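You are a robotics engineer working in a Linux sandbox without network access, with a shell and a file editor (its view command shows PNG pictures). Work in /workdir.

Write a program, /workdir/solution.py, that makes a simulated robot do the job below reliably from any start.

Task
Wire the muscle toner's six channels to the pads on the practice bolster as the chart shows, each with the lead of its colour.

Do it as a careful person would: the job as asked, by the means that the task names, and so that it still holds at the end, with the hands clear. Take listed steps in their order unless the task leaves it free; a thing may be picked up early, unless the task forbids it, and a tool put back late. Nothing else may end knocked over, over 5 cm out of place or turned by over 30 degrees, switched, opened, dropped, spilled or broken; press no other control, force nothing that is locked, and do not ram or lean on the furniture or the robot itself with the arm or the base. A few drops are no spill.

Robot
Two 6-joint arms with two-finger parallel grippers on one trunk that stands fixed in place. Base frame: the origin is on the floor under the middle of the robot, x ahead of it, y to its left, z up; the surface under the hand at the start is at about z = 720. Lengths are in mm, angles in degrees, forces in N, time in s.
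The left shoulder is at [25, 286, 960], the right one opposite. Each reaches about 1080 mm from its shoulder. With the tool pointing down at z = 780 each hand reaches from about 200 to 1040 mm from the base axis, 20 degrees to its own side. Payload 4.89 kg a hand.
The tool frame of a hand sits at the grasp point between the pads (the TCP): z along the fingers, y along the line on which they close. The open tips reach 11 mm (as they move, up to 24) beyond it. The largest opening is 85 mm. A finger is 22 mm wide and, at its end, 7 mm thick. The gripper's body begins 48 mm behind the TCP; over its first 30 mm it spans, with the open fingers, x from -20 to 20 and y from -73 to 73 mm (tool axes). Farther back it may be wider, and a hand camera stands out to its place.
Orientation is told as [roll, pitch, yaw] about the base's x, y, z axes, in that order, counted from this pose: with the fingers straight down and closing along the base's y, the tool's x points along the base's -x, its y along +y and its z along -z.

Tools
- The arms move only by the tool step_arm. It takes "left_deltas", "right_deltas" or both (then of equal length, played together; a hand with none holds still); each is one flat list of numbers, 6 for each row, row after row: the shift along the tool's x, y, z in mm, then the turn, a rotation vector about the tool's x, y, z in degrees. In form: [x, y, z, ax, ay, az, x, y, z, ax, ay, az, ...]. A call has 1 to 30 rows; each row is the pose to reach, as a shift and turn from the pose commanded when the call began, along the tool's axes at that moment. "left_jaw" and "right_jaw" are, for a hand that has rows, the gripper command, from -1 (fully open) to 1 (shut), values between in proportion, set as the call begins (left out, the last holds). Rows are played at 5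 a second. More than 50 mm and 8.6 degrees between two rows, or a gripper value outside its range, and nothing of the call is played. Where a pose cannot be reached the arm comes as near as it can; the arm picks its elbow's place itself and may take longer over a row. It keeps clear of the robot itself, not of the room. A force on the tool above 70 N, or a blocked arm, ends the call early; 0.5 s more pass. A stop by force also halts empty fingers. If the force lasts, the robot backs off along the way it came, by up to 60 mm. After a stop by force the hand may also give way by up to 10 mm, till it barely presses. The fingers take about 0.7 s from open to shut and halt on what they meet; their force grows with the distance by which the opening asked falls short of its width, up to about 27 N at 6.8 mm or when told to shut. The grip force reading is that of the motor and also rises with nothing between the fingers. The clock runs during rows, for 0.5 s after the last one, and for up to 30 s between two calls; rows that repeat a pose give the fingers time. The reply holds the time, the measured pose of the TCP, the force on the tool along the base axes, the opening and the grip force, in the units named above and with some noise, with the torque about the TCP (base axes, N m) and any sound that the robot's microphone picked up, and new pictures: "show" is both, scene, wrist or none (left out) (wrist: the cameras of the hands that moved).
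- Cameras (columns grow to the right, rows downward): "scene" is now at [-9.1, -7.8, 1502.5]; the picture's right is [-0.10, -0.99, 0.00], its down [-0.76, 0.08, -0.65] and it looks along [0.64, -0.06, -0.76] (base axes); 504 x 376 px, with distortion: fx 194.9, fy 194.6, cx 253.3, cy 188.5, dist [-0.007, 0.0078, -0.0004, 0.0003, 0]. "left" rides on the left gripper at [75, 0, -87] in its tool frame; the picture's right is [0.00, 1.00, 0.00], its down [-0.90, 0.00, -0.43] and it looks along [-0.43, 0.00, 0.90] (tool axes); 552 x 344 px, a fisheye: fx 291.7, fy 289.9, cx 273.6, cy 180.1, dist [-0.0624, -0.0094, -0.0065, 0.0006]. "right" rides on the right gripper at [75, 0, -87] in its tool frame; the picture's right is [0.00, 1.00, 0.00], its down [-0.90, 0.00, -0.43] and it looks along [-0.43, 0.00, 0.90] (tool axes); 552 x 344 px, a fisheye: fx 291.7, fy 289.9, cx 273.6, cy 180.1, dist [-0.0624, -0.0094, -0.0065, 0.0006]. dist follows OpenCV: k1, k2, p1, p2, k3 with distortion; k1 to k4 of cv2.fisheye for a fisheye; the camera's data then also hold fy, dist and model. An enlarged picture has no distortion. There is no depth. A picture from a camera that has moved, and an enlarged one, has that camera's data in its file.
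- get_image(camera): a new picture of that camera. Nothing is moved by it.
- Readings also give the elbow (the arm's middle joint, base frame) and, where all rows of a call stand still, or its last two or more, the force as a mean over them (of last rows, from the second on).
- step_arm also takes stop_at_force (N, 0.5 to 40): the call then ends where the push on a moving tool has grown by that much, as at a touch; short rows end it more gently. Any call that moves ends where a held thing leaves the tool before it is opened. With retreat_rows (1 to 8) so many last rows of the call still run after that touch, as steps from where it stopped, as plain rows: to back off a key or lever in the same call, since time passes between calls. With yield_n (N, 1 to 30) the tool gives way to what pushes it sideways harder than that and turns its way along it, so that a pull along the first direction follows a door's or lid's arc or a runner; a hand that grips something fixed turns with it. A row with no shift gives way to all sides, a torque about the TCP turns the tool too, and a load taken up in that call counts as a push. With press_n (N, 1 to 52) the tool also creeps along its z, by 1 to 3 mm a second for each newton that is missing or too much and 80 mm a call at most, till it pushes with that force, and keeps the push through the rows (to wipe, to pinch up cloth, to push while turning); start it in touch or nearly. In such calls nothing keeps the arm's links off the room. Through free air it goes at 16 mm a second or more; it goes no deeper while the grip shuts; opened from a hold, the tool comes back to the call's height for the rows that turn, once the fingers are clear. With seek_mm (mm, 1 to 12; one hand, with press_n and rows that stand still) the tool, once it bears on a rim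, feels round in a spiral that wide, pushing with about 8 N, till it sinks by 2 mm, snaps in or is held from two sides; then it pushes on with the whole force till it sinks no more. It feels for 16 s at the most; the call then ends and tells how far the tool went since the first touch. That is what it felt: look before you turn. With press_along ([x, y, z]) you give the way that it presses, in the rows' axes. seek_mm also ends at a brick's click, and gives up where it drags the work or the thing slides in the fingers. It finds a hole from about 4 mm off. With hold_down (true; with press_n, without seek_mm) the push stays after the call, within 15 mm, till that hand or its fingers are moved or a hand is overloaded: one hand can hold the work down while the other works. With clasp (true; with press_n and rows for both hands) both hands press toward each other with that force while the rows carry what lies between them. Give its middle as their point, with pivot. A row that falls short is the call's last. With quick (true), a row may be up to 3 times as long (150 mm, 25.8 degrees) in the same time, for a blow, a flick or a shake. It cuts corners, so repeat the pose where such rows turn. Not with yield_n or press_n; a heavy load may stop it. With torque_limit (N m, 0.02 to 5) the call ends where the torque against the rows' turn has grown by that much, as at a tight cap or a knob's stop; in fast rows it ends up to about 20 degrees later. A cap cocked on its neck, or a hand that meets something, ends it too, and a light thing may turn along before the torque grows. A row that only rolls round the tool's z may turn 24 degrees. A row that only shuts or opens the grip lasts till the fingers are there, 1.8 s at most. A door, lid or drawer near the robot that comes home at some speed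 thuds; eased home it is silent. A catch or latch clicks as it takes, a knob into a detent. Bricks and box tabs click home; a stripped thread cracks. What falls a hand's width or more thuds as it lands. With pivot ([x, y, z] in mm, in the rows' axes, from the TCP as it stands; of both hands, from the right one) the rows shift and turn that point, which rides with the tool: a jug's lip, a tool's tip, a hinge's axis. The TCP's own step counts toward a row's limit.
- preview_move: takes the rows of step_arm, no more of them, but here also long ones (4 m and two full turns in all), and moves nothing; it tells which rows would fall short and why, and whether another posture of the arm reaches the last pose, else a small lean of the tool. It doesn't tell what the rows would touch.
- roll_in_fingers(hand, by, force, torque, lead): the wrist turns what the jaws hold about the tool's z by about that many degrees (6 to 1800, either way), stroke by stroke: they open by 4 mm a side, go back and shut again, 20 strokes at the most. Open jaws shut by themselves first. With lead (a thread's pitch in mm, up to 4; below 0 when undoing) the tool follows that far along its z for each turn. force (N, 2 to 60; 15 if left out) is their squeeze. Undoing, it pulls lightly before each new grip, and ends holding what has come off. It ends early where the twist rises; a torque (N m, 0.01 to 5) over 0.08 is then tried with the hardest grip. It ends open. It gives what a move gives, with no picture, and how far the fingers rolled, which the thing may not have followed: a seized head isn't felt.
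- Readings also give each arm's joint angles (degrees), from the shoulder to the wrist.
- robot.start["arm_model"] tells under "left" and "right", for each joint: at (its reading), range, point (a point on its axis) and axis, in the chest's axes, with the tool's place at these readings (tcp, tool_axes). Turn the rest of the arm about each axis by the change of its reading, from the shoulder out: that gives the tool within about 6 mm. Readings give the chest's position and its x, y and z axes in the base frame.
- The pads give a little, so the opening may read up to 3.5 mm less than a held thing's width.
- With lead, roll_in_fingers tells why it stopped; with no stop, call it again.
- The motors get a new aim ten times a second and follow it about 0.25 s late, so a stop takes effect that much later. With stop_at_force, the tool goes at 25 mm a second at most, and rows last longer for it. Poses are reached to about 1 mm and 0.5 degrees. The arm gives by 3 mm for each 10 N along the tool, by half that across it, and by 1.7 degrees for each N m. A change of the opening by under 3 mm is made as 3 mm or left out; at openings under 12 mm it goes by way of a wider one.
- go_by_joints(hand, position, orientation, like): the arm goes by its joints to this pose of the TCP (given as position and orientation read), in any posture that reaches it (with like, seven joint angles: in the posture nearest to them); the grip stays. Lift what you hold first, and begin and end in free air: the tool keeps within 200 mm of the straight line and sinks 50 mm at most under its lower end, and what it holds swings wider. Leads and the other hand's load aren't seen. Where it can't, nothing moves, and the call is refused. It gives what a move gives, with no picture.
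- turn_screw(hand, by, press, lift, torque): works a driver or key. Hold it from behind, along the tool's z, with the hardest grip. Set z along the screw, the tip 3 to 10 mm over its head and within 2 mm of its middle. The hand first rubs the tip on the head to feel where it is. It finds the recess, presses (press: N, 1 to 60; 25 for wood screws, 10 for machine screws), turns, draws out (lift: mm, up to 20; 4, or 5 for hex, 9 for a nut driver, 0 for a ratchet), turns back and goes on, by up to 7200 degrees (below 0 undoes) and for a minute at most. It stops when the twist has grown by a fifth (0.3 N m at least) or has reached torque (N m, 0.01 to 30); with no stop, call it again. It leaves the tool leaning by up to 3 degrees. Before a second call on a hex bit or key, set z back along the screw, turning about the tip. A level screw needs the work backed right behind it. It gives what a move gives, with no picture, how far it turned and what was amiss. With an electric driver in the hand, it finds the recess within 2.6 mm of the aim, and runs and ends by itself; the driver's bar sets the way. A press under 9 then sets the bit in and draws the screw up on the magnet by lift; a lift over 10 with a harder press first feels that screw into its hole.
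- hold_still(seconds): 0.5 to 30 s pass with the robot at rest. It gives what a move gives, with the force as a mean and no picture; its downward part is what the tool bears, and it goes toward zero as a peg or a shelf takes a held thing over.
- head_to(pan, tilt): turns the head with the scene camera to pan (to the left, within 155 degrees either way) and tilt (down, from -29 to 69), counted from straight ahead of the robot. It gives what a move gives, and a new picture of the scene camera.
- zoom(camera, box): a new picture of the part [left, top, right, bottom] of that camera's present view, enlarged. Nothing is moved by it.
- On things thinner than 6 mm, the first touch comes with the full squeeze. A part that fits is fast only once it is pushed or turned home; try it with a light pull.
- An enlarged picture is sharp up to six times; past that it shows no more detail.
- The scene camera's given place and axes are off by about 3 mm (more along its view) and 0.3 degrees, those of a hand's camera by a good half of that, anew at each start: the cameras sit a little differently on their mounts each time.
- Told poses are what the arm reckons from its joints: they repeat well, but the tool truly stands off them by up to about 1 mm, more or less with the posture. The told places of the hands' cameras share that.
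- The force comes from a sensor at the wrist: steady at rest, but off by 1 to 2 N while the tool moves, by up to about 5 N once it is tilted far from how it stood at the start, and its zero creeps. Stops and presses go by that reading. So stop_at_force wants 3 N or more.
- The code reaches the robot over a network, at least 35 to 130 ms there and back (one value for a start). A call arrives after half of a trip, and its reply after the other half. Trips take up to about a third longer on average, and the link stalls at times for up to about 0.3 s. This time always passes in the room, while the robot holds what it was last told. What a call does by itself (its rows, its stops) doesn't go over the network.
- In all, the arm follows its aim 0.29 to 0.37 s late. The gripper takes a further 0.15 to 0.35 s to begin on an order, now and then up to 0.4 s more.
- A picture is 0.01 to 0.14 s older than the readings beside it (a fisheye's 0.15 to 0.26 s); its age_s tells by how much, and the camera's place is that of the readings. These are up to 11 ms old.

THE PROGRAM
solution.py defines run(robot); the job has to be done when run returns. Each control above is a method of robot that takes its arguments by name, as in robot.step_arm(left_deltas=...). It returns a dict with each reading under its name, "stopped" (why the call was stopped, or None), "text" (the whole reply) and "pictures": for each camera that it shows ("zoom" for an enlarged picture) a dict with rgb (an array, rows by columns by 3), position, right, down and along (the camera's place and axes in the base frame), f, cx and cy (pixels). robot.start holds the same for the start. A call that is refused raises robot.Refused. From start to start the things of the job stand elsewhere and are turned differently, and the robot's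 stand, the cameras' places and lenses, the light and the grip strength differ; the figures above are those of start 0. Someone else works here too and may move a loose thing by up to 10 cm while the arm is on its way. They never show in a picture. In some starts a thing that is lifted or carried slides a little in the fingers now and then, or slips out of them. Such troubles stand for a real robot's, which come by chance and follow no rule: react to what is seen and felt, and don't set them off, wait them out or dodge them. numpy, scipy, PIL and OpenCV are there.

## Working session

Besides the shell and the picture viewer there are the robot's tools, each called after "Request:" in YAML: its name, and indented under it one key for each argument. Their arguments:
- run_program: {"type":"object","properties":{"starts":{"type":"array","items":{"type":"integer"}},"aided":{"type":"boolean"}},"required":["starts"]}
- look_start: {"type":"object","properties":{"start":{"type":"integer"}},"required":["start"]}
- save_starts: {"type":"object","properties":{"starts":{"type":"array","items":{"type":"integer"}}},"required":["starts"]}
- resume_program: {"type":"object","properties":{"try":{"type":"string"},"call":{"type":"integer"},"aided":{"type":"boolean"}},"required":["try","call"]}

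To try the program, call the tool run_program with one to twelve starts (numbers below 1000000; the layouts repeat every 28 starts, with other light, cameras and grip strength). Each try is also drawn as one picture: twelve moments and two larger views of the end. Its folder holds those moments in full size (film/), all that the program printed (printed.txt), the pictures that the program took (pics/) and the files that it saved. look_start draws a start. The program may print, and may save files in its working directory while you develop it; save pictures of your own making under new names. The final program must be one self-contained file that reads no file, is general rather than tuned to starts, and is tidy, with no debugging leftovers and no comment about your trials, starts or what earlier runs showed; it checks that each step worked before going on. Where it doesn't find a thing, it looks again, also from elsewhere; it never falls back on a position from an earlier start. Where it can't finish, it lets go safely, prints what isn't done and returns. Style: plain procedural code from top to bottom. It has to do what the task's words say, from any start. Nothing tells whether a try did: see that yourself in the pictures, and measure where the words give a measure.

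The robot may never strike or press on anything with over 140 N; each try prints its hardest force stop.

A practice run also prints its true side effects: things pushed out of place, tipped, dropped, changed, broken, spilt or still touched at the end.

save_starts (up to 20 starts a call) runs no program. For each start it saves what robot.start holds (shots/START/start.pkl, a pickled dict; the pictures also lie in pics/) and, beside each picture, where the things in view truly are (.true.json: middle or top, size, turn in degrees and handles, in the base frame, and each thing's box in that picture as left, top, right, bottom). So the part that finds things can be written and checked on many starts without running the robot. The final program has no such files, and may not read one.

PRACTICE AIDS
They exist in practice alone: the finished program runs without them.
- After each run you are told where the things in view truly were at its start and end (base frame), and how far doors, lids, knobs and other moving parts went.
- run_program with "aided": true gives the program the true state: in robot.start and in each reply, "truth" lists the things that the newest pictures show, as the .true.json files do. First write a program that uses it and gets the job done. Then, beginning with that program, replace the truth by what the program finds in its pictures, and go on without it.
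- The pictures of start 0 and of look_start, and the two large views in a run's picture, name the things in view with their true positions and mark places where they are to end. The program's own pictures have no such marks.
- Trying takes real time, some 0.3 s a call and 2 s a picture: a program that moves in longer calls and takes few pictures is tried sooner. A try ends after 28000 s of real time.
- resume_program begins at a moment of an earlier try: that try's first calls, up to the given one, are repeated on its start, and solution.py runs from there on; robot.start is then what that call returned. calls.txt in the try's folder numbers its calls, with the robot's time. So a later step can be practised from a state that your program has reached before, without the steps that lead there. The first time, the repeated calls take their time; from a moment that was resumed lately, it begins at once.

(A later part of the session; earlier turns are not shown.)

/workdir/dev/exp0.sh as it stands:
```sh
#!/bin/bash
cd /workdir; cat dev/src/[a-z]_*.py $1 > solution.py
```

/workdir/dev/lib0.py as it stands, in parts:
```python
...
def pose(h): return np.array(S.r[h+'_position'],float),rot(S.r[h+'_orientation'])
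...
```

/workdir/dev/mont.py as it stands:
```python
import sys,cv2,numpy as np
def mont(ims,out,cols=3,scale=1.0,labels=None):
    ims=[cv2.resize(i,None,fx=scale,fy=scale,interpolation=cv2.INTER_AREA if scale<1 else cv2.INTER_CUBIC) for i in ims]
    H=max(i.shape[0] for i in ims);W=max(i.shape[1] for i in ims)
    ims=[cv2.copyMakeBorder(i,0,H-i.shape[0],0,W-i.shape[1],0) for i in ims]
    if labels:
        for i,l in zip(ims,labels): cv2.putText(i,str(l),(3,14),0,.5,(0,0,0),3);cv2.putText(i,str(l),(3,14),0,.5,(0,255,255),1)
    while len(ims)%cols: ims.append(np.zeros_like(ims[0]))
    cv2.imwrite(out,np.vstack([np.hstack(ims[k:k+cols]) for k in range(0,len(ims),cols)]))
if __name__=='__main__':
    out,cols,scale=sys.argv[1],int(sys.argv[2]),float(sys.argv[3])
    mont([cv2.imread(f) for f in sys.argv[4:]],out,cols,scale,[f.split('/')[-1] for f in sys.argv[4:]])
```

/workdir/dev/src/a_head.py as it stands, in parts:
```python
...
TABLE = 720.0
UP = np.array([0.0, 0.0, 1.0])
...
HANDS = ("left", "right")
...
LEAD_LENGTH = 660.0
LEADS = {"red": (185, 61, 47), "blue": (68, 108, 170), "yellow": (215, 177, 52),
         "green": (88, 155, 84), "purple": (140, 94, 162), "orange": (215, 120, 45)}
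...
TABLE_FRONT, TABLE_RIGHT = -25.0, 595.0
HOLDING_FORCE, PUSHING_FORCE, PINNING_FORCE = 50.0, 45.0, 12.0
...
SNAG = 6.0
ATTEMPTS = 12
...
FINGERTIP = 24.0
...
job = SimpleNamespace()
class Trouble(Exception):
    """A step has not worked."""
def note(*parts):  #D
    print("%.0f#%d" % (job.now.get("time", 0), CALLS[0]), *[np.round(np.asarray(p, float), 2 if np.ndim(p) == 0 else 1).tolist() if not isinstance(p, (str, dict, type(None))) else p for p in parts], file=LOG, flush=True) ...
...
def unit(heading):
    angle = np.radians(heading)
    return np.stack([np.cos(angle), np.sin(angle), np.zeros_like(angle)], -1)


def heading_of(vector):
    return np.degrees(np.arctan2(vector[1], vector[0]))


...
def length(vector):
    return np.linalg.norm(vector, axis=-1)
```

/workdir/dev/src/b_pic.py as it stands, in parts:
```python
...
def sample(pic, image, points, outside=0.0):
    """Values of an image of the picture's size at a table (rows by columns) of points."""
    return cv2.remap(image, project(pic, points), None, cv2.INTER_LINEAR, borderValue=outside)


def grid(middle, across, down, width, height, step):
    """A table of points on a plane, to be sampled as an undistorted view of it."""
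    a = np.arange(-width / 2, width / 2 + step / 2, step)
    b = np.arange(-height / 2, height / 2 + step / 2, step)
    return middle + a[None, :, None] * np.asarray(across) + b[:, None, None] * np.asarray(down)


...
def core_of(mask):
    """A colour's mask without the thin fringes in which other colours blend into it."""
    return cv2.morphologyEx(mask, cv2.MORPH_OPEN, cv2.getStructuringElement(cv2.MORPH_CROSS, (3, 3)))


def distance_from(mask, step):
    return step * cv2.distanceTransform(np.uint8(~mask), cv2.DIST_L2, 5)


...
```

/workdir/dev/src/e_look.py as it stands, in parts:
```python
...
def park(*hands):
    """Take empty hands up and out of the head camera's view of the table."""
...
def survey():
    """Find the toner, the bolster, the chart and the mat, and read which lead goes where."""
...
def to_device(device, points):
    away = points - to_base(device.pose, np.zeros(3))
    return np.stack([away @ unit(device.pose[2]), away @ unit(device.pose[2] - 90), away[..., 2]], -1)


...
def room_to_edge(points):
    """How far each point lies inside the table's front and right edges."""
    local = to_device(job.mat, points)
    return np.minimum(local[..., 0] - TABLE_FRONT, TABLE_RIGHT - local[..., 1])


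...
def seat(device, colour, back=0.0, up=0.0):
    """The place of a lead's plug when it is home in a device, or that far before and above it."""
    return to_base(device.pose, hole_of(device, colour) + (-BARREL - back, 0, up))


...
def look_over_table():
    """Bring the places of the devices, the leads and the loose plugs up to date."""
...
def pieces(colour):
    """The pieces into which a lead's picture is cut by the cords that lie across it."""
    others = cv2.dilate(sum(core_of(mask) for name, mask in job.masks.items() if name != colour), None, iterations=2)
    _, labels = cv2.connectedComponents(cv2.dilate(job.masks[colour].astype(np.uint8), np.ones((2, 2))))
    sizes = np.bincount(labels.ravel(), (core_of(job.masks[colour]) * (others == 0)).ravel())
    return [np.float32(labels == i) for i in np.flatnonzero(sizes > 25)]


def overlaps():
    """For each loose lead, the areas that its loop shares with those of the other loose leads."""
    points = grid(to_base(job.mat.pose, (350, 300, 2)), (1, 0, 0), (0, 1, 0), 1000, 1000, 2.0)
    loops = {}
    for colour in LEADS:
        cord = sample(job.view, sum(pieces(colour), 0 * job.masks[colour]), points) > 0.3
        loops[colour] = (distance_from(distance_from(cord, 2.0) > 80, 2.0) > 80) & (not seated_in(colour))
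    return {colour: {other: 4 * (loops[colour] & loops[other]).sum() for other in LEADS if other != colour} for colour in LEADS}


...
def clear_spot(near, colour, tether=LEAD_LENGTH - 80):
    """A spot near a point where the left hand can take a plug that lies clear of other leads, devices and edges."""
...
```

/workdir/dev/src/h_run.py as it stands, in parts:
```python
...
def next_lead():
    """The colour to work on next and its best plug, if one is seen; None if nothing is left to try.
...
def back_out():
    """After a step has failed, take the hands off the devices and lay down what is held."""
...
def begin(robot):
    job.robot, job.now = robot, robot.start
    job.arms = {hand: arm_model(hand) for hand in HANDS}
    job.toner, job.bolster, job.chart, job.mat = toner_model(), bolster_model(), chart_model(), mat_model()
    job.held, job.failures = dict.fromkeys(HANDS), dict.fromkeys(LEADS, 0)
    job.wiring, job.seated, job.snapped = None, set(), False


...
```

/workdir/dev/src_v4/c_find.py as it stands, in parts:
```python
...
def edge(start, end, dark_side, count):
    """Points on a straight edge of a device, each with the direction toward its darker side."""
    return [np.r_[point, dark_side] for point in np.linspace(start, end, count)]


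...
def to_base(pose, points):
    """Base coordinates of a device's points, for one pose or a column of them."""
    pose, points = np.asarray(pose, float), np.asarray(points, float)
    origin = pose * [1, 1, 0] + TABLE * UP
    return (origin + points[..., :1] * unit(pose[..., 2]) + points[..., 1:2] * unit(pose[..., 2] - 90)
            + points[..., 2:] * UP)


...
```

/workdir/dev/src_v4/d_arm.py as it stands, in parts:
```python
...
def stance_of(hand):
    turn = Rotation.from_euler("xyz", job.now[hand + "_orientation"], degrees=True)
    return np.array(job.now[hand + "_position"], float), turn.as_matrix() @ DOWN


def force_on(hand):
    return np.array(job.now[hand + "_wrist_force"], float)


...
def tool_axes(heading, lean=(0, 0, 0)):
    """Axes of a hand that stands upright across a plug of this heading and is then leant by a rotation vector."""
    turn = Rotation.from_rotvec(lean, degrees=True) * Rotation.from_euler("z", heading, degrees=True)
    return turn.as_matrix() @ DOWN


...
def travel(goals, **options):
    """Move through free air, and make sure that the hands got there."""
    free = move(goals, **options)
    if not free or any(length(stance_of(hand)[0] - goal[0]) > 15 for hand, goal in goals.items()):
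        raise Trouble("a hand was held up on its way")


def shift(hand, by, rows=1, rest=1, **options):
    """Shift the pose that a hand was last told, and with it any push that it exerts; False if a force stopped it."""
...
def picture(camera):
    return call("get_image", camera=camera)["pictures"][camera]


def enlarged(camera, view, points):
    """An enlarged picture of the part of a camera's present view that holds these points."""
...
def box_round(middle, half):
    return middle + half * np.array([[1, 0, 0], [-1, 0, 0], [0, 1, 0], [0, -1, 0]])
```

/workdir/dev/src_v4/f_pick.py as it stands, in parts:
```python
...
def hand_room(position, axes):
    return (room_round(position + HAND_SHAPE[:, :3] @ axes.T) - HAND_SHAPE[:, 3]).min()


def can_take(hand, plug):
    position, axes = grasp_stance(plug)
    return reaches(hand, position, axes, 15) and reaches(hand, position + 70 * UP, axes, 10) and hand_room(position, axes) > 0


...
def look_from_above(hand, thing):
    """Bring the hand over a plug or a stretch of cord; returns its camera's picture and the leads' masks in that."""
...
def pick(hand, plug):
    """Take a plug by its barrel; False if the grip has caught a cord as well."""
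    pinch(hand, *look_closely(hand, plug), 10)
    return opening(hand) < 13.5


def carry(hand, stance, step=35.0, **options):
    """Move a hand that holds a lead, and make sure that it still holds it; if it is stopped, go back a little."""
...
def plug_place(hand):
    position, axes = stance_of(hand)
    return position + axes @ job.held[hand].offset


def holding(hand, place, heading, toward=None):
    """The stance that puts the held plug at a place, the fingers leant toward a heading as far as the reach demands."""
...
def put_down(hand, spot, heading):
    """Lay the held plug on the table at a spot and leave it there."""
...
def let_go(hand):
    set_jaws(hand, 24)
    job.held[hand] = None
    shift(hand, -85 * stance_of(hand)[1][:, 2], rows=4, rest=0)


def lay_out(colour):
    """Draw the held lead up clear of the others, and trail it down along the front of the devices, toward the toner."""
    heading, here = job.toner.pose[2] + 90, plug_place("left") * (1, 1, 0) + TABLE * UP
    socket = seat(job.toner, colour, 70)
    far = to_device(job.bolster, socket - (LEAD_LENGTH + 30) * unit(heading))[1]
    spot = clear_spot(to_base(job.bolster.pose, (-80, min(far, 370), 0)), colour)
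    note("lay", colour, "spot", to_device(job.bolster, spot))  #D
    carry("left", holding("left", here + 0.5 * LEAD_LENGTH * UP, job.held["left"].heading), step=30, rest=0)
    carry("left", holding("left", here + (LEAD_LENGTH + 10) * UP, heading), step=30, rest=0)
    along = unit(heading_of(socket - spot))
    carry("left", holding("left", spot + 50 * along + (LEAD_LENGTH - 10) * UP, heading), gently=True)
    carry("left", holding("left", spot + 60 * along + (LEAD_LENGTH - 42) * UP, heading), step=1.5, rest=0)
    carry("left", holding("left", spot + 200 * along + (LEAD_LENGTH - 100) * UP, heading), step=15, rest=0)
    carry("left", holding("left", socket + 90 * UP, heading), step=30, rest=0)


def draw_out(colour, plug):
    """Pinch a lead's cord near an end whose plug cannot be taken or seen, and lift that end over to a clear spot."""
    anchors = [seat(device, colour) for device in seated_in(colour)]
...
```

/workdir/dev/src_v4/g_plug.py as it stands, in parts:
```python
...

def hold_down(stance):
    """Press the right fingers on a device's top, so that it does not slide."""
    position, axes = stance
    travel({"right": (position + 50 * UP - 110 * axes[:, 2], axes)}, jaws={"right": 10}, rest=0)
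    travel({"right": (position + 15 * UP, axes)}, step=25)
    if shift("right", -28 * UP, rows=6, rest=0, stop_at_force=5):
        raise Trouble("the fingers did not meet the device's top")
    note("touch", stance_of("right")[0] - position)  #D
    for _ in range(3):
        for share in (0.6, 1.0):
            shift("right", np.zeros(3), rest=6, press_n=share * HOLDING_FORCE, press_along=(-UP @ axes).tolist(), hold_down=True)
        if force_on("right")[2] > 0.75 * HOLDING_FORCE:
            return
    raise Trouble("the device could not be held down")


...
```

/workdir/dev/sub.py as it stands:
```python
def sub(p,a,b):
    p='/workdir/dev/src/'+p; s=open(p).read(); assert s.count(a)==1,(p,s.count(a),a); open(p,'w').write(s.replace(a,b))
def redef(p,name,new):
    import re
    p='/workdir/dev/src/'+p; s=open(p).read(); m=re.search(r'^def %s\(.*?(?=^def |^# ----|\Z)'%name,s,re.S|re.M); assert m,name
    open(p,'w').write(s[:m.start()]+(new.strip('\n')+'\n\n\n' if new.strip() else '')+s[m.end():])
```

```bash
cd /workdir && cat > dev/x.py <<'E'
exec(open('/workdir/dev/sub.py').read())
sub('e_look.py','sizes > 25','sizes > 40')
sub('e_look.py','> 80, 2.0) > 80)','> 80, 2.0) > 78)')
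sub('f_pick.py','def lay_out(colour):','''def pin_spot(pic, masks, other, middle, size):
    """Where a fingertip bears on another lead's cord alone, far from the held plug; None if there is no such place."""
    points = grid(np.r_[middle[:2], TABLE + 3], (1, 0, 0), (0, 1, 0), size + 60, size + 60, 1.5)
    tops = {name: sample(pic, core_of(mask), points) for name, mask in masks.items()}
    clear = distance_from(tops[job.held["left"].colour] > 0.3, 1.5)
    level = distance_from(cv2.blur(sum(tops.values()), (7, 7)) > 0.7, 1.5)
    away = length((points - plug_place("left"))[..., :2])
    fit = ((tops[other] > 0.9) & (cv2.blur(tops[other], (17, 17)) > 0.09) & (clear > 14) & (level > 10) & (away > 170)
           & (length(points - middle) < size / 2) & (room_to_edge(points) > 5))
    worth = away + 10 * np.minimum(clear, 24) + 6 * np.minimum(level, 20)
    for place in points[fit][np.argsort(-worth[fit])][::5]:
        spot = SimpleNamespace(place=place + 3 * UP, heading=job.mat.pose[2] + 90)
        if can_take("right", spot) and hand_room(place + FINGERTIP * UP, tool_axes(spot.heading)) > 10:
            return spot
    return None


def pin_neighbour():
    """Keep the lead that is most entangled with the held one on the table, with the right fingertips on its cord."""
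    shared = overlaps()[job.held["left"].colour]
    other = max(shared, key=shared.get)
    aim = shared[other] > 40 and pin_spot(job.view, job.masks, other, plug_place("left"), 1100)
    note("PIN", other, *[f"{k}:{v}" for k, v in shared.items() if v], to_device(job.bolster, aim.place) if aim else None)  #D
    if aim:
        pic, masks = look_from_above("right", SimpleNamespace(place=aim.place + 25 * unit(aim.heading), heading=aim.heading))
        spot = pin_spot(pic, masks, other, aim.place, 110)
        note("PIN at", (spot.place - aim.place) if spot else None)  #D
        if spot:
            hold_down((spot.place + (FINGERTIP - 3) * UP, tool_axes(spot.heading)), PINNING_FORCE, 0)


def hoist(heading):
    """Draw the held lead up clear of the others, well inside the table's edge."""
    here = plug_place("left") * (1, 1, 0) + TABLE * UP
    here += max(to_device(job.mat, here)[1] - TABLE_RIGHT + 150, 0) * unit(job.mat.pose[2] + 90)
    for height, turned in ((120, job.held["left"].heading), (450, job.held["left"].heading), (LEAD_LENGTH + 10, heading)):
        carry("left", holding("left", here + height * UP, turned), rest=0, stop_at_force=SNAG)
        shot(height)  #D


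def lay_out(colour):''')
redef('f_pick.py','lay_out','''def lay_out(colour):
    """Hoist the held lead, and trail it down along the front of the devices, toward the toner."""
    heading, socket = job.toner.pose[2] + 90, seat(job.toner, colour, 70)
    far = to_device(job.bolster, socket - (LEAD_LENGTH + 30) * unit(heading))[1]
    spot = clear_spot(to_base(job.bolster.pose, (-80, min(far, 370), 0)), colour)
    note("lay", colour, "spot", to_device(job.bolster, spot))  #D
    pin_neighbour()
    shot("pin")  #D
    hoist(heading)
    along = unit(heading_of(socket - spot))
    carry("left", holding("left", spot + 50 * along + (LEAD_LENGTH - 10) * UP, heading), stop_at_force=SNAG)
    shot("over")  #D
    park("right")
    carry("left", holding("left", spot + 60 * along + (LEAD_LENGTH - 42) * UP, heading), step=1.5, rest=0)
    carry("left", holding("left", spot + 200 * along + (LEAD_LENGTH - 100) * UP, heading), step=15, rest=0)
    carry("left", holding("left", socket + 90 * UP, heading), step=30, rest=0)
def shot(tag): pass  #D
''')
redef('g_plug.py','hold_down','''def hold_down(stance, force, jaws):
    """Press the right fingers on a thing, so that it does not slide."""
    position, axes = stance
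    if length(stance_of("right")[0] - position) > 150:
        travel({"right": (position + 50 * UP - 110 * axes[:, 2], axes)}, rest=0)
    travel({"right": (position + 15 * UP, axes)}, step=20, rest=2, jaws={"right": jaws})
    if shift("right", -28 * UP, rows=6, rest=0, stop_at_force=5):
        raise Trouble("the right fingers found nothing to press on")
    note("touch", stance_of("right")[0] - position)  #D
    for _ in range(3):
        for push in sorted({min(force, 30), force}):
            shift("right", np.zeros(3), rest=6, press_n=push, press_along=(-UP @ axes).tolist(), hold_down=True)
        if force_on("right")[2] > 0.75 * force:
            return
    raise Trouble("the right hand could not keep its push")
''')
sub('g_plug.py','hold_down(stance)\n','hold_down(stance, HOLDING_FORCE, 10)\n')
E
python dev/x.py; cat > dev/e16.py <<'E'
def shot(tag):
    if tag in ("pin", 450, "over"):
        pic = enlarged("scene", job.head, np.vstack([box_round(to_base(job.mat.pose, (350, 430, z)), 330) for z in (0, 250)]))
        job.n += 1
        cv2.imwrite("s_%02d_%s.png" % (job.n, tag), pic["rgb"][:, :, ::-1])

def run(robot):
    begin(robot); job.n = 0
    park(*HANDS); survey(); look_over_table()
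    job.head = picture("scene")
    for _ in range(ROUNDS):
        O = overlaps(); left = [c for c in LEADS if job.failures[c] < ATTEMPTS]
        for c in left:
            if max([O[c][o] for o in left if o != c] + [0]) < 250: job.failures[c] = ATTEMPTS
        choice = next_lead()
        if not choice: break
        colour, plug = choice
        try:
            hand = "left" if can_take("left", plug) else "right"
            if not pick(hand, plug) or hand == "right":
                put_down(hand, clear_spot(plug.place + 100 * unit(plug.heading), plug.colour), job.held[hand].heading)
                job.failures[colour] += 1
            else:
                lay_out(colour); let_go("left"); job.failures[colour] = ATTEMPTS
        except (Trouble, job.robot.Refused) as trouble:
            note("TROUBLE", colour, str(trouble)); back_out(); job.failures[colour] += 1
        park(*HANDS); look_over_table()
ROUNDS = 2
E
dev/exp0.sh dev/e16.py
```

```text
(no output)
```

Request:
run_program:
  starts: [16,17,8,2]

```text
start 16: the program ran to its end; ended at 224 s after 85 calls; force stops 0; side effects: none; picture: runs/042_start16/film.png
truly, at the start (base frame, mm): red toner lead middle [700.0, 17.0, 722.0]; red toner plug middle [503.0, 58.0, 726.0], turned 81.0 degrees; red toner plug middle [559.0, 28.0, 726.0], turned 81.0 degrees; blue toner lead middle [648.0, -248.0, 723.0]; blue toner plug middle [519.0, -92.0, 726.0], turned 44.0 degrees; blue toner plug middle [549.0, -150.0, 726.0], turned 45.0 degrees; yellow toner lead middle [799.0, -153.0, 723.0]; yellow toner plug middle [664.0, -2.0, 726.0], turned 44.0 degrees; yellow toner plug middle [691.0, -62.0, 726.0], turned 41.0 degrees; green toner lead middle [622.0, -260.0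, 723.0]; green toner plug middle [466.0, -139.0, 726.0], turned 57.0 degrees; green toner plug middle [495.0, -186.0, 726.0], turned 54.0 degrees; purple toner lead middle [811.0, -207.0, 723.0]; purple toner plug middle [652.0, -76.0, 726.0], turned 53.0 degrees; purple toner plug middle [697.0, -136.0, 726.0], turned 38.0 degrees; orange toner lead middle [732.0, -240.0, 722.0]
truly, at the end (base frame, mm): red toner lead middle [700.0, 17.0, 722.0]; red toner plug middle [503.0, 58.0, 726.0], turned 81.0 degrees; red toner plug middle [559.0, 28.0, 726.0], turned 82.0 degrees; blue toner lead middle [646.0, -243.0, 722.0]; blue toner plug middle [517.0, -88.0, 726.0], turned 44.0 degrees; blue toner plug middle [523.0, -167.0, 726.0], turned 52.0 degrees; yellow toner lead middle [783.0, -146.0, 724.0]; yellow toner plug middle [664.0, -3.0, 726.0], turned 45.0 degrees; yellow toner plug middle [675.0, -43.0, 726.0], turned 58.0 degrees; green toner lead middle [659.0, 274.0, 731.0]; green toner plug middle [426.0, 91.0, 726.0], turned 135.0 degrees; purple toner lead middle [625.0, 263.0, 725.0]; purple toner plug middle [868.0, 452.0, 729.0], turned -65.0 degrees; purple toner plug middle [395.0, 61.0, 726.0], turned 152.0 degrees; orange toner lead middle [732.0, -241.0, 722.0]; orange toner plug middle [600.0, -88.0, 726.0], turned 42.0 degrees
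solution.py:161: RuntimeWarning: overflow encountered in multiply
  return step * cv2.distanceTransform(np.uint8(~mask), cv2.DIST_L2, 5)

start 17: the program ran to its end; ended at 120 s after 51 calls; force stops 0; side effects: none; picture: runs/042_start17/film.png
truly, at the start (base frame, mm): red toner lead middle [752.0, -369.0, 722.0]; red toner plug middle [617.0, -220.0, 726.0], turned 45.0 degrees; red toner plug middle [645.0, -277.0, 726.0], turned 45.0 degrees; blue toner lead middle [724.0, -469.0, 722.0]; blue toner plug middle [587.0, -321.0, 726.0], turned 46.0 degrees; blue toner plug middle [615.0, -379.0, 726.0], turned 45.0 degrees; yellow toner lead middle [817.0, -321.0, 723.0]; yellow toner plug middle [682.0, -168.0, 726.0], turned 46.0 degrees; yellow toner plug middle [712.0, -229.0, 726.0], turned 51.0 degrees; green toner lead middle [546.0, -378.0, 719.0]; green toner plug middle [513.0, -180.0, 726.0], turned 11.0 degrees; green toner plug middle [504.0, -243.0, 726.0], turned 11.0 degrees; purple toner lead middle [783.0, -333.0, 723.0]; purple toner plug middle [646.0, -190.0, 726.0], turned 47.0 degrees; purple toner plug middle [670.0, -242.0, 726.0], turned 48.0 degrees; orange toner lead middle [723.0, -399.0, 722.0]
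truly, at the end (base frame, mm): red toner lead middle [752.0, -369.0, 722.0]; red toner plug middle [616.0, -221.0, 726.0], turned 46.0 degrees; red toner plug middle [645.0, -277.0, 726.0], turned 45.0 degrees; blue toner lead middle [724.0, -469.0, 722.0]; blue toner plug middle [587.0, -321.0, 726.0], turned 46.0 degrees; blue toner plug middle [615.0, -379.0, 726.0], turned 45.0 degrees; yellow toner lead middle [811.0, -324.0, 722.0]; yellow toner plug middle [681.0, -169.0, 726.0], turned 46.0 degrees; yellow toner plug middle [692.0, -244.0, 726.0], turned 49.0 degrees; green toner lead middle [546.0, -378.0, 719.0]; green toner plug middle [513.0, -180.0, 726.0], turned 11.0 degrees; green toner plug middle [504.0, -243.0, 726.0], turned 11.0 degrees; purple toner lead middle [643.0, 78.0, 739.0]; purple toner plug middle [837.0, 305.0, 726.0], turned -57.0 degrees; purple toner plug middle [417.0, -113.0, 726.0], turned 135.0 degrees; orange toner lead middle [723.0, -399.0, 722.0]

start 8: the program ran to its end; ended at 231 s after 89 calls; force stops 0; side effects: none; picture: runs/042_start8/film.png
truly, at the start (base frame, mm): red toner lead middle [704.0, -281.0, 724.0]; red toner plug middle [548.0, -149.0, 726.0], turned 51.0 degrees; red toner plug middle [588.0, -210.0, 726.0], turned 42.0 degrees; blue toner lead middle [684.0, -409.0, 724.0]; blue toner plug middle [548.0, -265.0, 726.0], turned 49.0 degrees; blue toner plug middle [568.0, -322.0, 726.0], turned 49.0 degrees; yellow toner lead middle [819.0, -325.0, 724.0]; yellow toner plug middle [692.0, -186.0, 726.0], turned 74.0 degrees; yellow toner plug middle [744.0, -223.0, 726.0], turned 74.0 degrees; green toner lead middle [602.0, -345.0, 723.0]; green toner plug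 middle [456.0, -209.0, 726.0], turned 46.0 degrees; green toner plug middle [486.0, -262.0, 726.0], turned 47.0 degrees; purple toner lead middle [713.0, -322.0, 723.0]; purple toner plug middle [616.0, -137.0, 726.0], turned 39.0 degrees; purple toner plug middle [654.0, -214.0, 727.0], turned 5.0 degrees; orange toner lead middle [703.0, -379.0, 723.0]
truly, at the end (base frame, mm): red toner lead middle [704.0, -281.0, 724.0]; red toner plug middle [548.0, -149.0, 726.0], turned 51.0 degrees; red toner plug middle [587.0, -210.0, 726.0], turned 43.0 degrees; blue toner lead middle [710.0, -395.0, 730.0]; blue toner plug middle [636.0, -245.0, 729.0], turned 70.0 degrees; blue toner plug middle [575.0, -315.0, 726.0], turned 43.0 degrees; yellow toner lead middle [685.0, 196.0, 723.0]; yellow toner plug middle [469.0, 8.0, 726.0], turned 162.0 degrees; green toner lead middle [659.0, 154.0, 727.0]; green toner plug middle [877.0, 365.0, 728.0], turned -28.0 degrees; green toner plug middle [434.0, -56.0, 726.0], turned 137.0 degrees; purple toner lead middle [713.0, -321.0, 723.0]; purple toner plug middle [616.0, -137.0, 726.0], turned 39.0 degrees; purple toner plug middle [653.0, -213.0, 727.0], turned 7.0 degrees; orange toner lead middle [703.0, -379.0, 723.0]; orange toner plug middle [568.0, -235.0, 726.0], turned 44.0 degrees

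start 2: the program ran to its end; ended at 225 s after 87 calls; force stops 0; side effects: none; picture: runs/042_start2/film.png
truly, at the start (base frame, mm): red toner lead middle [737.0, -153.0, 723.0]; red toner plug middle [596.0, -12.0, 726.0], turned 45.0 degrees; red toner plug middle [624.0, -66.0, 726.0], turned 46.0 degrees; blue toner lead middle [713.0, -257.0, 725.0]; blue toner plug middle [568.0, -135.0, 726.0], turned -137.0 degrees; blue toner plug middle [586.0, -176.0, 726.0], turned -124.0 degrees; yellow toner lead middle [825.0, -161.0, 722.0]; yellow toner plug middle [676.0, -25.0, 726.0], turned 51.0 degrees; yellow toner plug middle [708.0, -80.0, 726.0], turned 51.0 degrees; green toner lead middle [617.0, -257.0, 722.0]; green toner plug middle [485.0, -105.0, 726.0], turned 51.0 degrees; green toner plug middle [518.0, -159.0, 726.0], turned 51.0 degrees; purple toner lead middle [791.0, -195.0, 723.0]; purple toner plug middle [653.0, -54.0, 726.0], turned 53.0 degrees; purple toner plug middle [676.0, -105.0, 726.0], turned 46.0 degrees; orange toner lead middle [725.0, -253.0, 723.0]
truly, at the end (base frame, mm): red toner lead middle [780.0, 334.0, 723.0]; red toner plug middle [565.0, 138.0, 726.0], turned 135.0 degrees; blue toner lead middle [767.0, 327.0, 726.0]; blue toner plug middle [959.0, 530.0, 728.0], turned 120.0 degrees; blue toner plug middle [575.0, 130.0, 726.0], turned -42.0 degrees; yellow toner lead middle [825.0, -161.0, 722.0]; yellow toner plug middle [676.0, -25.0, 726.0], turned 51.0 degrees; yellow toner plug middle [708.0, -80.0, 726.0], turned 51.0 degrees; green toner lead middle [617.0, -257.0, 722.0]; green toner plug middle [485.0, -105.0, 726.0], turned 51.0 degrees; green toner plug middle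 [518.0, -159.0, 726.0], turned 51.0 degrees; purple toner lead middle [783.0, -203.0, 723.0]; purple toner plug middle [622.0, -92.0, 726.0], turned 61.0 degrees; purple toner plug middle [677.0, -105.0, 726.0], turned 46.0 degrees; orange toner lead middle [726.0, -252.0, 723.0]; orange toner plug middle [599.0, -91.0, 726.0], turned 40.0 degrees
solution.py:161: RuntimeWarning: overflow encountered in multiply
  return step * cv2.distanceTransform(np.uint8(~mask), cv2.DIST_L2, 5)
```

```bash
cd /workdir; grep -H 'PIN\|touch \|TROUBLE\|PICK' runs/042*/log.txt | cut -c1-150; python dev/mont.py v/a.png 6 0.65 runs/042_start16/s_*.png runs/042_start8/s_*.png runs/042_start2/s_*.png runs/042_start17/s_*.png; awk -F'[# ]' '$2>=22 && $2<=45' runs/042_start16/log.txt | cut -c1-170
```

```text
runs/042_start16/log.txt:41#22 PICK left green along -5.0 raised 0.3 width 12.0 offset [-5.1, -0.0, 19.0]
runs/042_start16/log.txt:43#23 PIN blue blue:4248 [458.3, 365.8, 6.0]
runs/042_start16/log.txt:50#26 PIN at None
runs/042_start16/log.txt:141#57 PICK left purple along -5.0 raised 0.2 width 12.0 offset [-5.4, -0.0, 19.2]
runs/042_start16/log.txt:143#58 PIN yellow yellow:2860 [418.2, 168.6, 6.0]
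runs/042_start16/log.txt:151#61 PIN at [2.0, -5.5, 0.0]
runs/042_start16/log.txt:154#63 touch [0.6, -0.2, 0.8]
runs/042_start17/log.txt:40#22 PICK left purple along -5.0 raised 0.3 width 12.4 offset [-5.0, -0.0, 19.0]
runs/042_start17/log.txt:42#23 PIN yellow red:36 yellow:1188 [533.0, 198.2, 6.0]
runs/042_start17/log.txt:50#26 PIN at [-7.0, 12.5, 0.0]
runs/042_start17/log.txt:54#28 touch [-0.3, 0.6, -0.5]
runs/042_start2/log.txt:41#22 PICK left red along -5.0 raised -0.6 width 12.2 offset [-4.6, 0.0, 18.9]
runs/042_start2/log.txt:43#23 PIN purple purple:8172 [439.6, 224.7, 6.0]
runs/042_start2/log.txt:51#26 PIN at [-2.5, 3.5, 0.0]
runs/042_start2/log.txt:55#28 touch [0.2, 0.4, 0.5]
runs/042_start2/log.txt:142#59 PICK left blue along -5.0 raised -0.6 width 12.2 offset [-5.2, 0.0, 19.0]
runs/042_start2/log.txt:144#60 PIN orange orange:4144 [432.8, 303.9, 6.0]
runs/042_start2/log.txt:152#63 PIN at [-2.5, -1.0, 0.0]
runs/042_start2/log.txt:156#65 touch [-0.5, 0.4, 0.6]
runs/042_start8/log.txt:41#22 PICK left yellow along -5.0 raised 0.1 width 12.4 offset [-4.9, -0.0, 18.9]
runs/042_start8/log.txt:44#23 PIN red red:412 [403.8, 241.4, 6.0]
runs/042_start8/log.txt:52#26 PIN at [2.0, 3.5, 0.0]
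runs/042_start8/log.txt:56#28 touch [-0.1, 0.1, 0.2]
runs/042_start8/log.txt:152#60 PICK left green along -5.0 raised 0.1 width 12.0 offset [-5.5, -0.0, 19.1]
runs/042_start8/log.txt:153#61 PIN blue blue:5976 orange:52 [490.6, 362.4, 6.0]
runs/042_start8/log.txt:162#64 PIN at [-1.0, 6.5, 0.0]
runs/042_start8/log.txt:165#66 touch [0.1, -0.2, 0.3]
41#22   shift left [0.0, 0.0, 0.0] at [475.3, -141.6, 745.3] F [-0.2, 0.5, 0.1] w 12.0 
41#22 PICK left green along -5.0 raised 0.3 width 12.0 offset [-5.1, -0.0, 19.0]
43#23   move left [475.0, -142.0, 775.0] off [-0.2, 0.2, 0.4] [0.0, 0.0, 148.0] F [0.2, -0.3, -0.8] w 12.0 j7 -169.4 
43#23 lay green spot [-80.8, 371.0, 0.0]
43#23 PIN blue blue:4248 [458.3, 365.8, 6.0]
49#24   move right [774.0, -317.0, 859.0] off [-0.1, 0.3, 0.1] [0.0, 0.0, 45.0] F [-0.6, 0.2, -0.2] w 20.9 j7 -47.8 
50#25   move right [774.0, -317.0, 809.0] off [0.6, -0.1, -0.1] [-0.0, -0.0, 45.0] F [-0.3, -0.2, 0.4] w 20.9 j7 -47.7 
50#26 PIN at None
57#28   move left [559.0, -57.0, 859.0] off [-0.6, 0.9, 0.4] [0.0, 0.0, 155.0] F [0.0, -0.7, -0.6] w 12.0 j7 -172.1 
71#29   move left [559.0, -57.0, 1189.0] off [-0.7, -0.1, -0.0] [0.0, 0.0, 155.0] F [0.2, -0.7, -0.7] w 12.0 j7 -172.0 
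82#32   move left [545.0, -52.0, 1407.0] off [-0.5, -0.4, -0.1] [-25.0, -0.0, 46.0] F [-0.2, -0.5, -0.5] w 12.5 j7 78.2 
90#33   move left [405.0, 69.0, 1389.0] off [-0.8, -0.0, 0.6] [0.0, 0.0, 46.0] F [0.4, -0.3, -0.2] w 12.0 j7 75.9 
91#35   shift right [-0.5, -0.0, 100.0] at [773.9, -317.4, 909.4] F [-0.7, -0.3, -0.5] w 20.9 
97#36   move right [400.0, -560.0, 980.0] off [-0.2, 0.1, -0.2] [-0.0, 0.0, -160.0] F [0.1, 0.1, 0.0] w 20.9 j7 116.4 
103#37   move left [412.0, 75.0, 1357.0] off [0.1, 0.7, 0.2] [0.0, 0.0, 46.0] F [-0.4, -0.5, 0.0] w 12.0 j7 74.6 
106#38   move left [521.0, 163.0, 1299.0] off [0.3, 0.2, 0.1] [-0.0, 0.0, 46.0] F [-0.1, 0.0, 0.1] w 12.0 j7 60.9 
111#39   move left [886.0, 459.0, 865.0] off [0.2, 0.2, 0.2] [-0.0, -0.0, 46.0] F [0.1, 0.2, -1.3] w 12.0 j7 33.9 
113#40   shift left [0.0, 0.0, 0.0] at [885.8, 459.4, 865.7] F [0.6, 0.0, -0.5] w 23.7 heard: thud
114#41   shift left [-0.4, 0.2, 85.0] at [885.7, 459.1, 950.5] F [0.1, 0.0, -0.5] w 23.7 
118#42   move left [430.0, 440.0, 980.0] off [0.0, -1.6, 2.5] [0.0, 0.0, -45.0] F [0.5, -0.4, 0.1] w 23.7 j7 -68.8 
```

View /workdir/v/a.png

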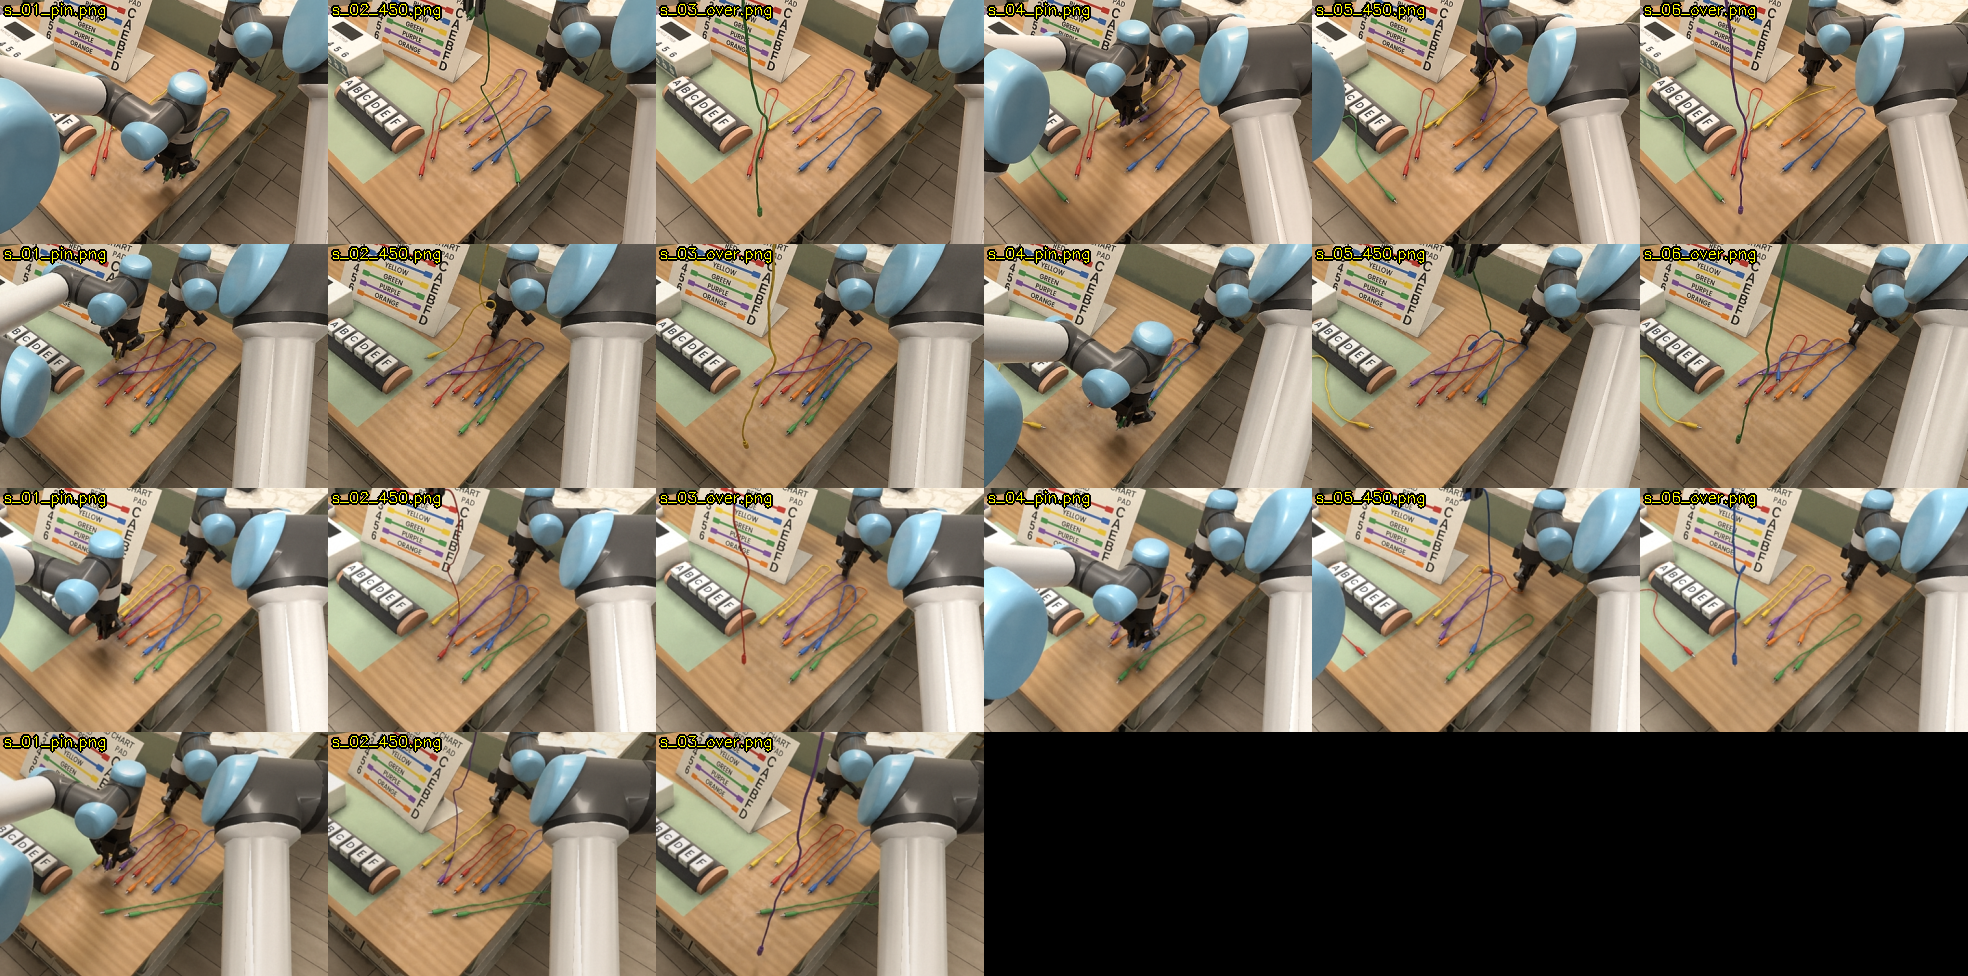

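```bash
cd /workdir/dev/src; wc -l *; cat a_head.py b_pic.py
```

```text
   83 a_head.py
  106 b_pic.py
  209 c_find.py
  161 d_arm.py
  198 e_look.py
  239 f_pick.py
  283 g_plug.py
  156 h_run.py
 1435 total
"""Wire the muscle toner's six channels to the bolster's pads as the chart shows.

Lengths are in mm, angles in degrees, forces in N. A heading is an angle about the vertical from the base's x.
"""
from types import SimpleNamespace

import cv2
import numpy as np
from scipy.optimize import linear_sum_assignment
from scipy.spatial.transform import Rotation

TABLE = 720.0
UP = np.array([0.0, 0.0, 1.0])
DOWN = np.diag([-1.0, 1.0, -1.0])
HANDS = ("left", "right")
JOINTS = [0, 1, 3, 4, 5, 6]

# A plug lies along its heading: cone, barrel, pin. Its place is the middle of the barrel.
RADIUS, BARREL, TIP = 6.0, 14.0, 26.0
LEAD_LENGTH = 660.0

LEADS = {"red": (185, 61, 47), "blue": (68, 108, 170), "yellow": (215, 177, 52),
         "green": (88, 155, 84), "purple": (140, 94, 162), "orange": (215, 120, 45)}
GLARING_YELLOW = (238, 226, 122)
WOOD = (195, 152, 110)
# What else is seen: wood, grey and skin tones anywhere, the mat away from bare wood, the panel on the toner.
BACKGROUNDS = [WOOD, (115, 82, 50), (200, 198, 192), (205, 150, 115)]
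MAT_TONES = [(175, 200, 165), (95, 112, 80)]
PANEL = (50, 72, 85)

WORK_MIDDLE = np.array([780.0, 50.0, TABLE])
PARKING = {"left": ([430.0, 440.0, 980.0], -45), "right": ([400.0, -560.0, 980.0], -160)}
# The table's front and right edges in the mat's frame.
TABLE_FRONT, TABLE_RIGHT = -25.0, 595.0

HOLDING_FORCE, PUSHING_FORCE, PINNING_FORCE = 50.0, 45.0, 12.0
# A pull that tells of a caught cord.
SNAG = 6.0
ATTEMPTS = 12

# The nearly shut fingers end this far beyond the TCP.
FINGERTIP = 24.0
FINGERS_IN_VIEW = np.array([(222, 200), (328, 200), (338, 258), (390, 264), (525, 344), (25, 344), (160, 264), (212, 258)])
# Balls (x, y, z, radius in the tool's frame) that wrap a hand.
HAND_SHAPE = np.array([(0, side * y, z, r) for side in (-1, 1) for y, z, r in ((10, 12, 11), (18, -15, 16), (42, -55, 22))]
                      + [(0, 0, -90, 45), (0, 0, -150, 45), (0, 0, -230, 60), (75, 0, -95, 32)], float)
NLEADS = 6  #D
LOG = open("log.txt", "w")  #D
CALLS = [0]  #D

job = SimpleNamespace()


class Trouble(Exception):
    """A step has not worked."""


def note(*parts):  #D
    print("%.0f#%d" % (job.now.get("time", 0), CALLS[0]), *[np.round(np.asarray(p, float), 2 if np.ndim(p) == 0 else 1).tolist() if not isinstance(p, (str, dict, type(None))) else p for p in parts], file=LOG, flush=True)  #D
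def extra():  #D
    return " | ".join(l[:110] for l in job.now["text"].split("\n") if l and not l.startswith(("left_", "right_", "chest", "head", "time", "left joints", "right joints", "stops so far")))  #D
def snapshot():  #D
    import pickle  #D
    CALLS[0] += 1  #D
    with open("state.pkl", "ab") as f:  #D
        pickle.dump((CALLS[0], {k: (v.pose if hasattr(v, "edges") else v) for k, v in vars(job).items() if k in ("toner", "bolster", "chart", "mat", "wiring", "held", "seated", "started", "snapped")}), f)  #D
def unit(heading):
    angle = np.radians(heading)
    return np.stack([np.cos(angle), np.sin(angle), np.zeros_like(angle)], -1)


def heading_of(vector):
    return np.degrees(np.arctan2(vector[1], vector[0]))


def wrap(angle):
    return (angle + 180.0) % 360.0 - 180.0


def length(vector):
    return np.linalg.norm(vector, axis=-1)


# ---------------------------------------------------------------- pictures

def camera_axes(pic):
    return np.array([pic["right"], pic["down"], pic["along"]], float)


def project(pic, points):
    """Pixels at which points of the base frame appear."""
    seen = ((points - np.asarray(pic["position"])) @ camera_axes(pic).T).astype(np.float32)
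    if pic.get("model") == "fisheye":
        k = np.float32(pic["dist"])
        off = np.maximum(np.hypot(seen[..., 0], seen[..., 1]), 1e-6)
        t = np.arctan2(off, seen[..., 2])
        q = t * t
        flat = seen[..., :2] * (t * (1 + q * (k[0] + q * (k[1] + q * (k[2] + q * k[3])))) / off)[..., None]
    else:
        flat = seen[..., :2] / np.maximum(seen[..., 2:], 1.0)
    return flat * np.float32([pic["f"], pic.get("fy", pic["f"])]) + np.float32([pic["cx"], pic["cy"]])


def on_plane(pic, pixels, point, normal):
    """Where the rays through pixels of an enlarged picture meet a plane."""
    flat = (np.asarray(pixels, float) - [pic["cx"], pic["cy"]]) / pic["f"]
    rays = flat @ camera_axes(pic)[:2] + pic["along"]
    return pic["position"] + rays * ((point - np.asarray(pic["position"])) @ normal / (rays @ normal))[..., None]


def sample(pic, image, points, outside=0.0):
    """Values of an image of the picture's size at a table (rows by columns) of points."""
    return cv2.remap(image, project(pic, points), None, cv2.INTER_LINEAR, borderValue=outside)


def grid(middle, across, down, width, height, step):
    """A table of points on a plane, to be sampled as an undistorted view of it."""
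    a = np.arange(-width / 2, width / 2 + step / 2, step)
    b = np.arange(-height / 2, height / 2 + step / 2, step)
    return middle + a[None, :, None] * np.asarray(across) + b[:, None, None] * np.asarray(down)


def pixels_per_mm(pic):
    """The picture's scale where its middle shows the table."""
    return pic["f"] * -pic["along"][2] / (pic["position"][2] - TABLE)


def brightness(pic):
    return np.log(pic["rgb"].astype(np.float32).mean(2) + 10)


def chroma(rgb):
    logs = np.log(np.asarray(rgb, np.float32) + 8)
    return logs - logs.mean(-1, keepdims=True)


def paleness(pic):
    return -1.5 * length(chroma(cv2.GaussianBlur(pic["rgb"], (0, 0), 0.7)))


def greenness(pic):
    tint = chroma(cv2.GaussianBlur(pic["rgb"], (0, 0), 0.7))
    return 2 * (tint[..., 1] - tint[..., 0])


def outline(pic, points):
    """The pixels within the outline of some points."""
    inside = np.zeros(pic["rgb"].shape[:2], np.uint8)
    points = points[(points - pic["position"]) @ pic["along"] > 20]
    if len(points):
        cv2.fillConvexPoly(inside, cv2.convexHull(project(pic, points).astype(np.int32)), 1)
    return inside > 0


def core_of(mask):
    """A colour's mask without the thin fringes in which other colours blend into it."""
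    return cv2.morphologyEx(mask, cv2.MORPH_OPEN, cv2.getStructuringElement(cv2.MORPH_CROSS, (3, 3)))


def distance_from(mask, step):
    return step * cv2.distanceTransform(np.uint8(~mask), cv2.DIST_L2, 5)


def colour_masks(pic):
    """For each lead's colour, the pixels that have it; the table's wood gives the white balance."""
    rgb = cv2.GaussianBlur(pic["rgb"], (0, 0), 0.7)
    tint, light = chroma(rgb), rgb.max(2)
    wood = (length(tint - chroma(WOOD)) < 0.14) & (light > 130)
    glare = light > 220
    if wood.mean() > 0.05:
        tint -= np.median(tint[wood], 0) - chroma(WOOD)
        glare = light > min(1.08 * np.median(light[wood]), 245)
    bare = cv2.blur(wood.astype(np.float32), (int(30 * pixels_per_mm(pic)) + 1,) * 2) > 0.45
    panel = outline(pic, to_base(job.toner.pose, grid(np.array([0, 0, 36]), (0, 1, 0), UP, 300, 90, 15)))
    misfits = {name: length(tint - chroma(colour)) * 0.7 for name, colour in LEADS.items()}
    misfits["yellow"] = np.minimum(misfits["yellow"], length(tint - chroma(GLARING_YELLOW)) + (light < 215))
    least = np.min(list(misfits.values()), 0)
    for colours, unlikely in ((BACKGROUNDS, False), (MAT_TONES, bare), ([PANEL], ~panel)):
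        for colour in colours:
            least = np.minimum(least, length(tint - chroma(colour)) + unlikely)
    span = 2 * int(3.5 * pixels_per_mm(pic)) + 3
    masks = {}
    for name, colour in LEADS.items():
        own = (misfits[name] <= least) & (light > 0.3 * max(colour))
        between = cv2.morphologyEx(own.astype(np.uint8), cv2.MORPH_CLOSE, np.ones((span, span))) > 0
        masks[name] = (own | (between & glare)).astype(np.float32)
    return masks
```

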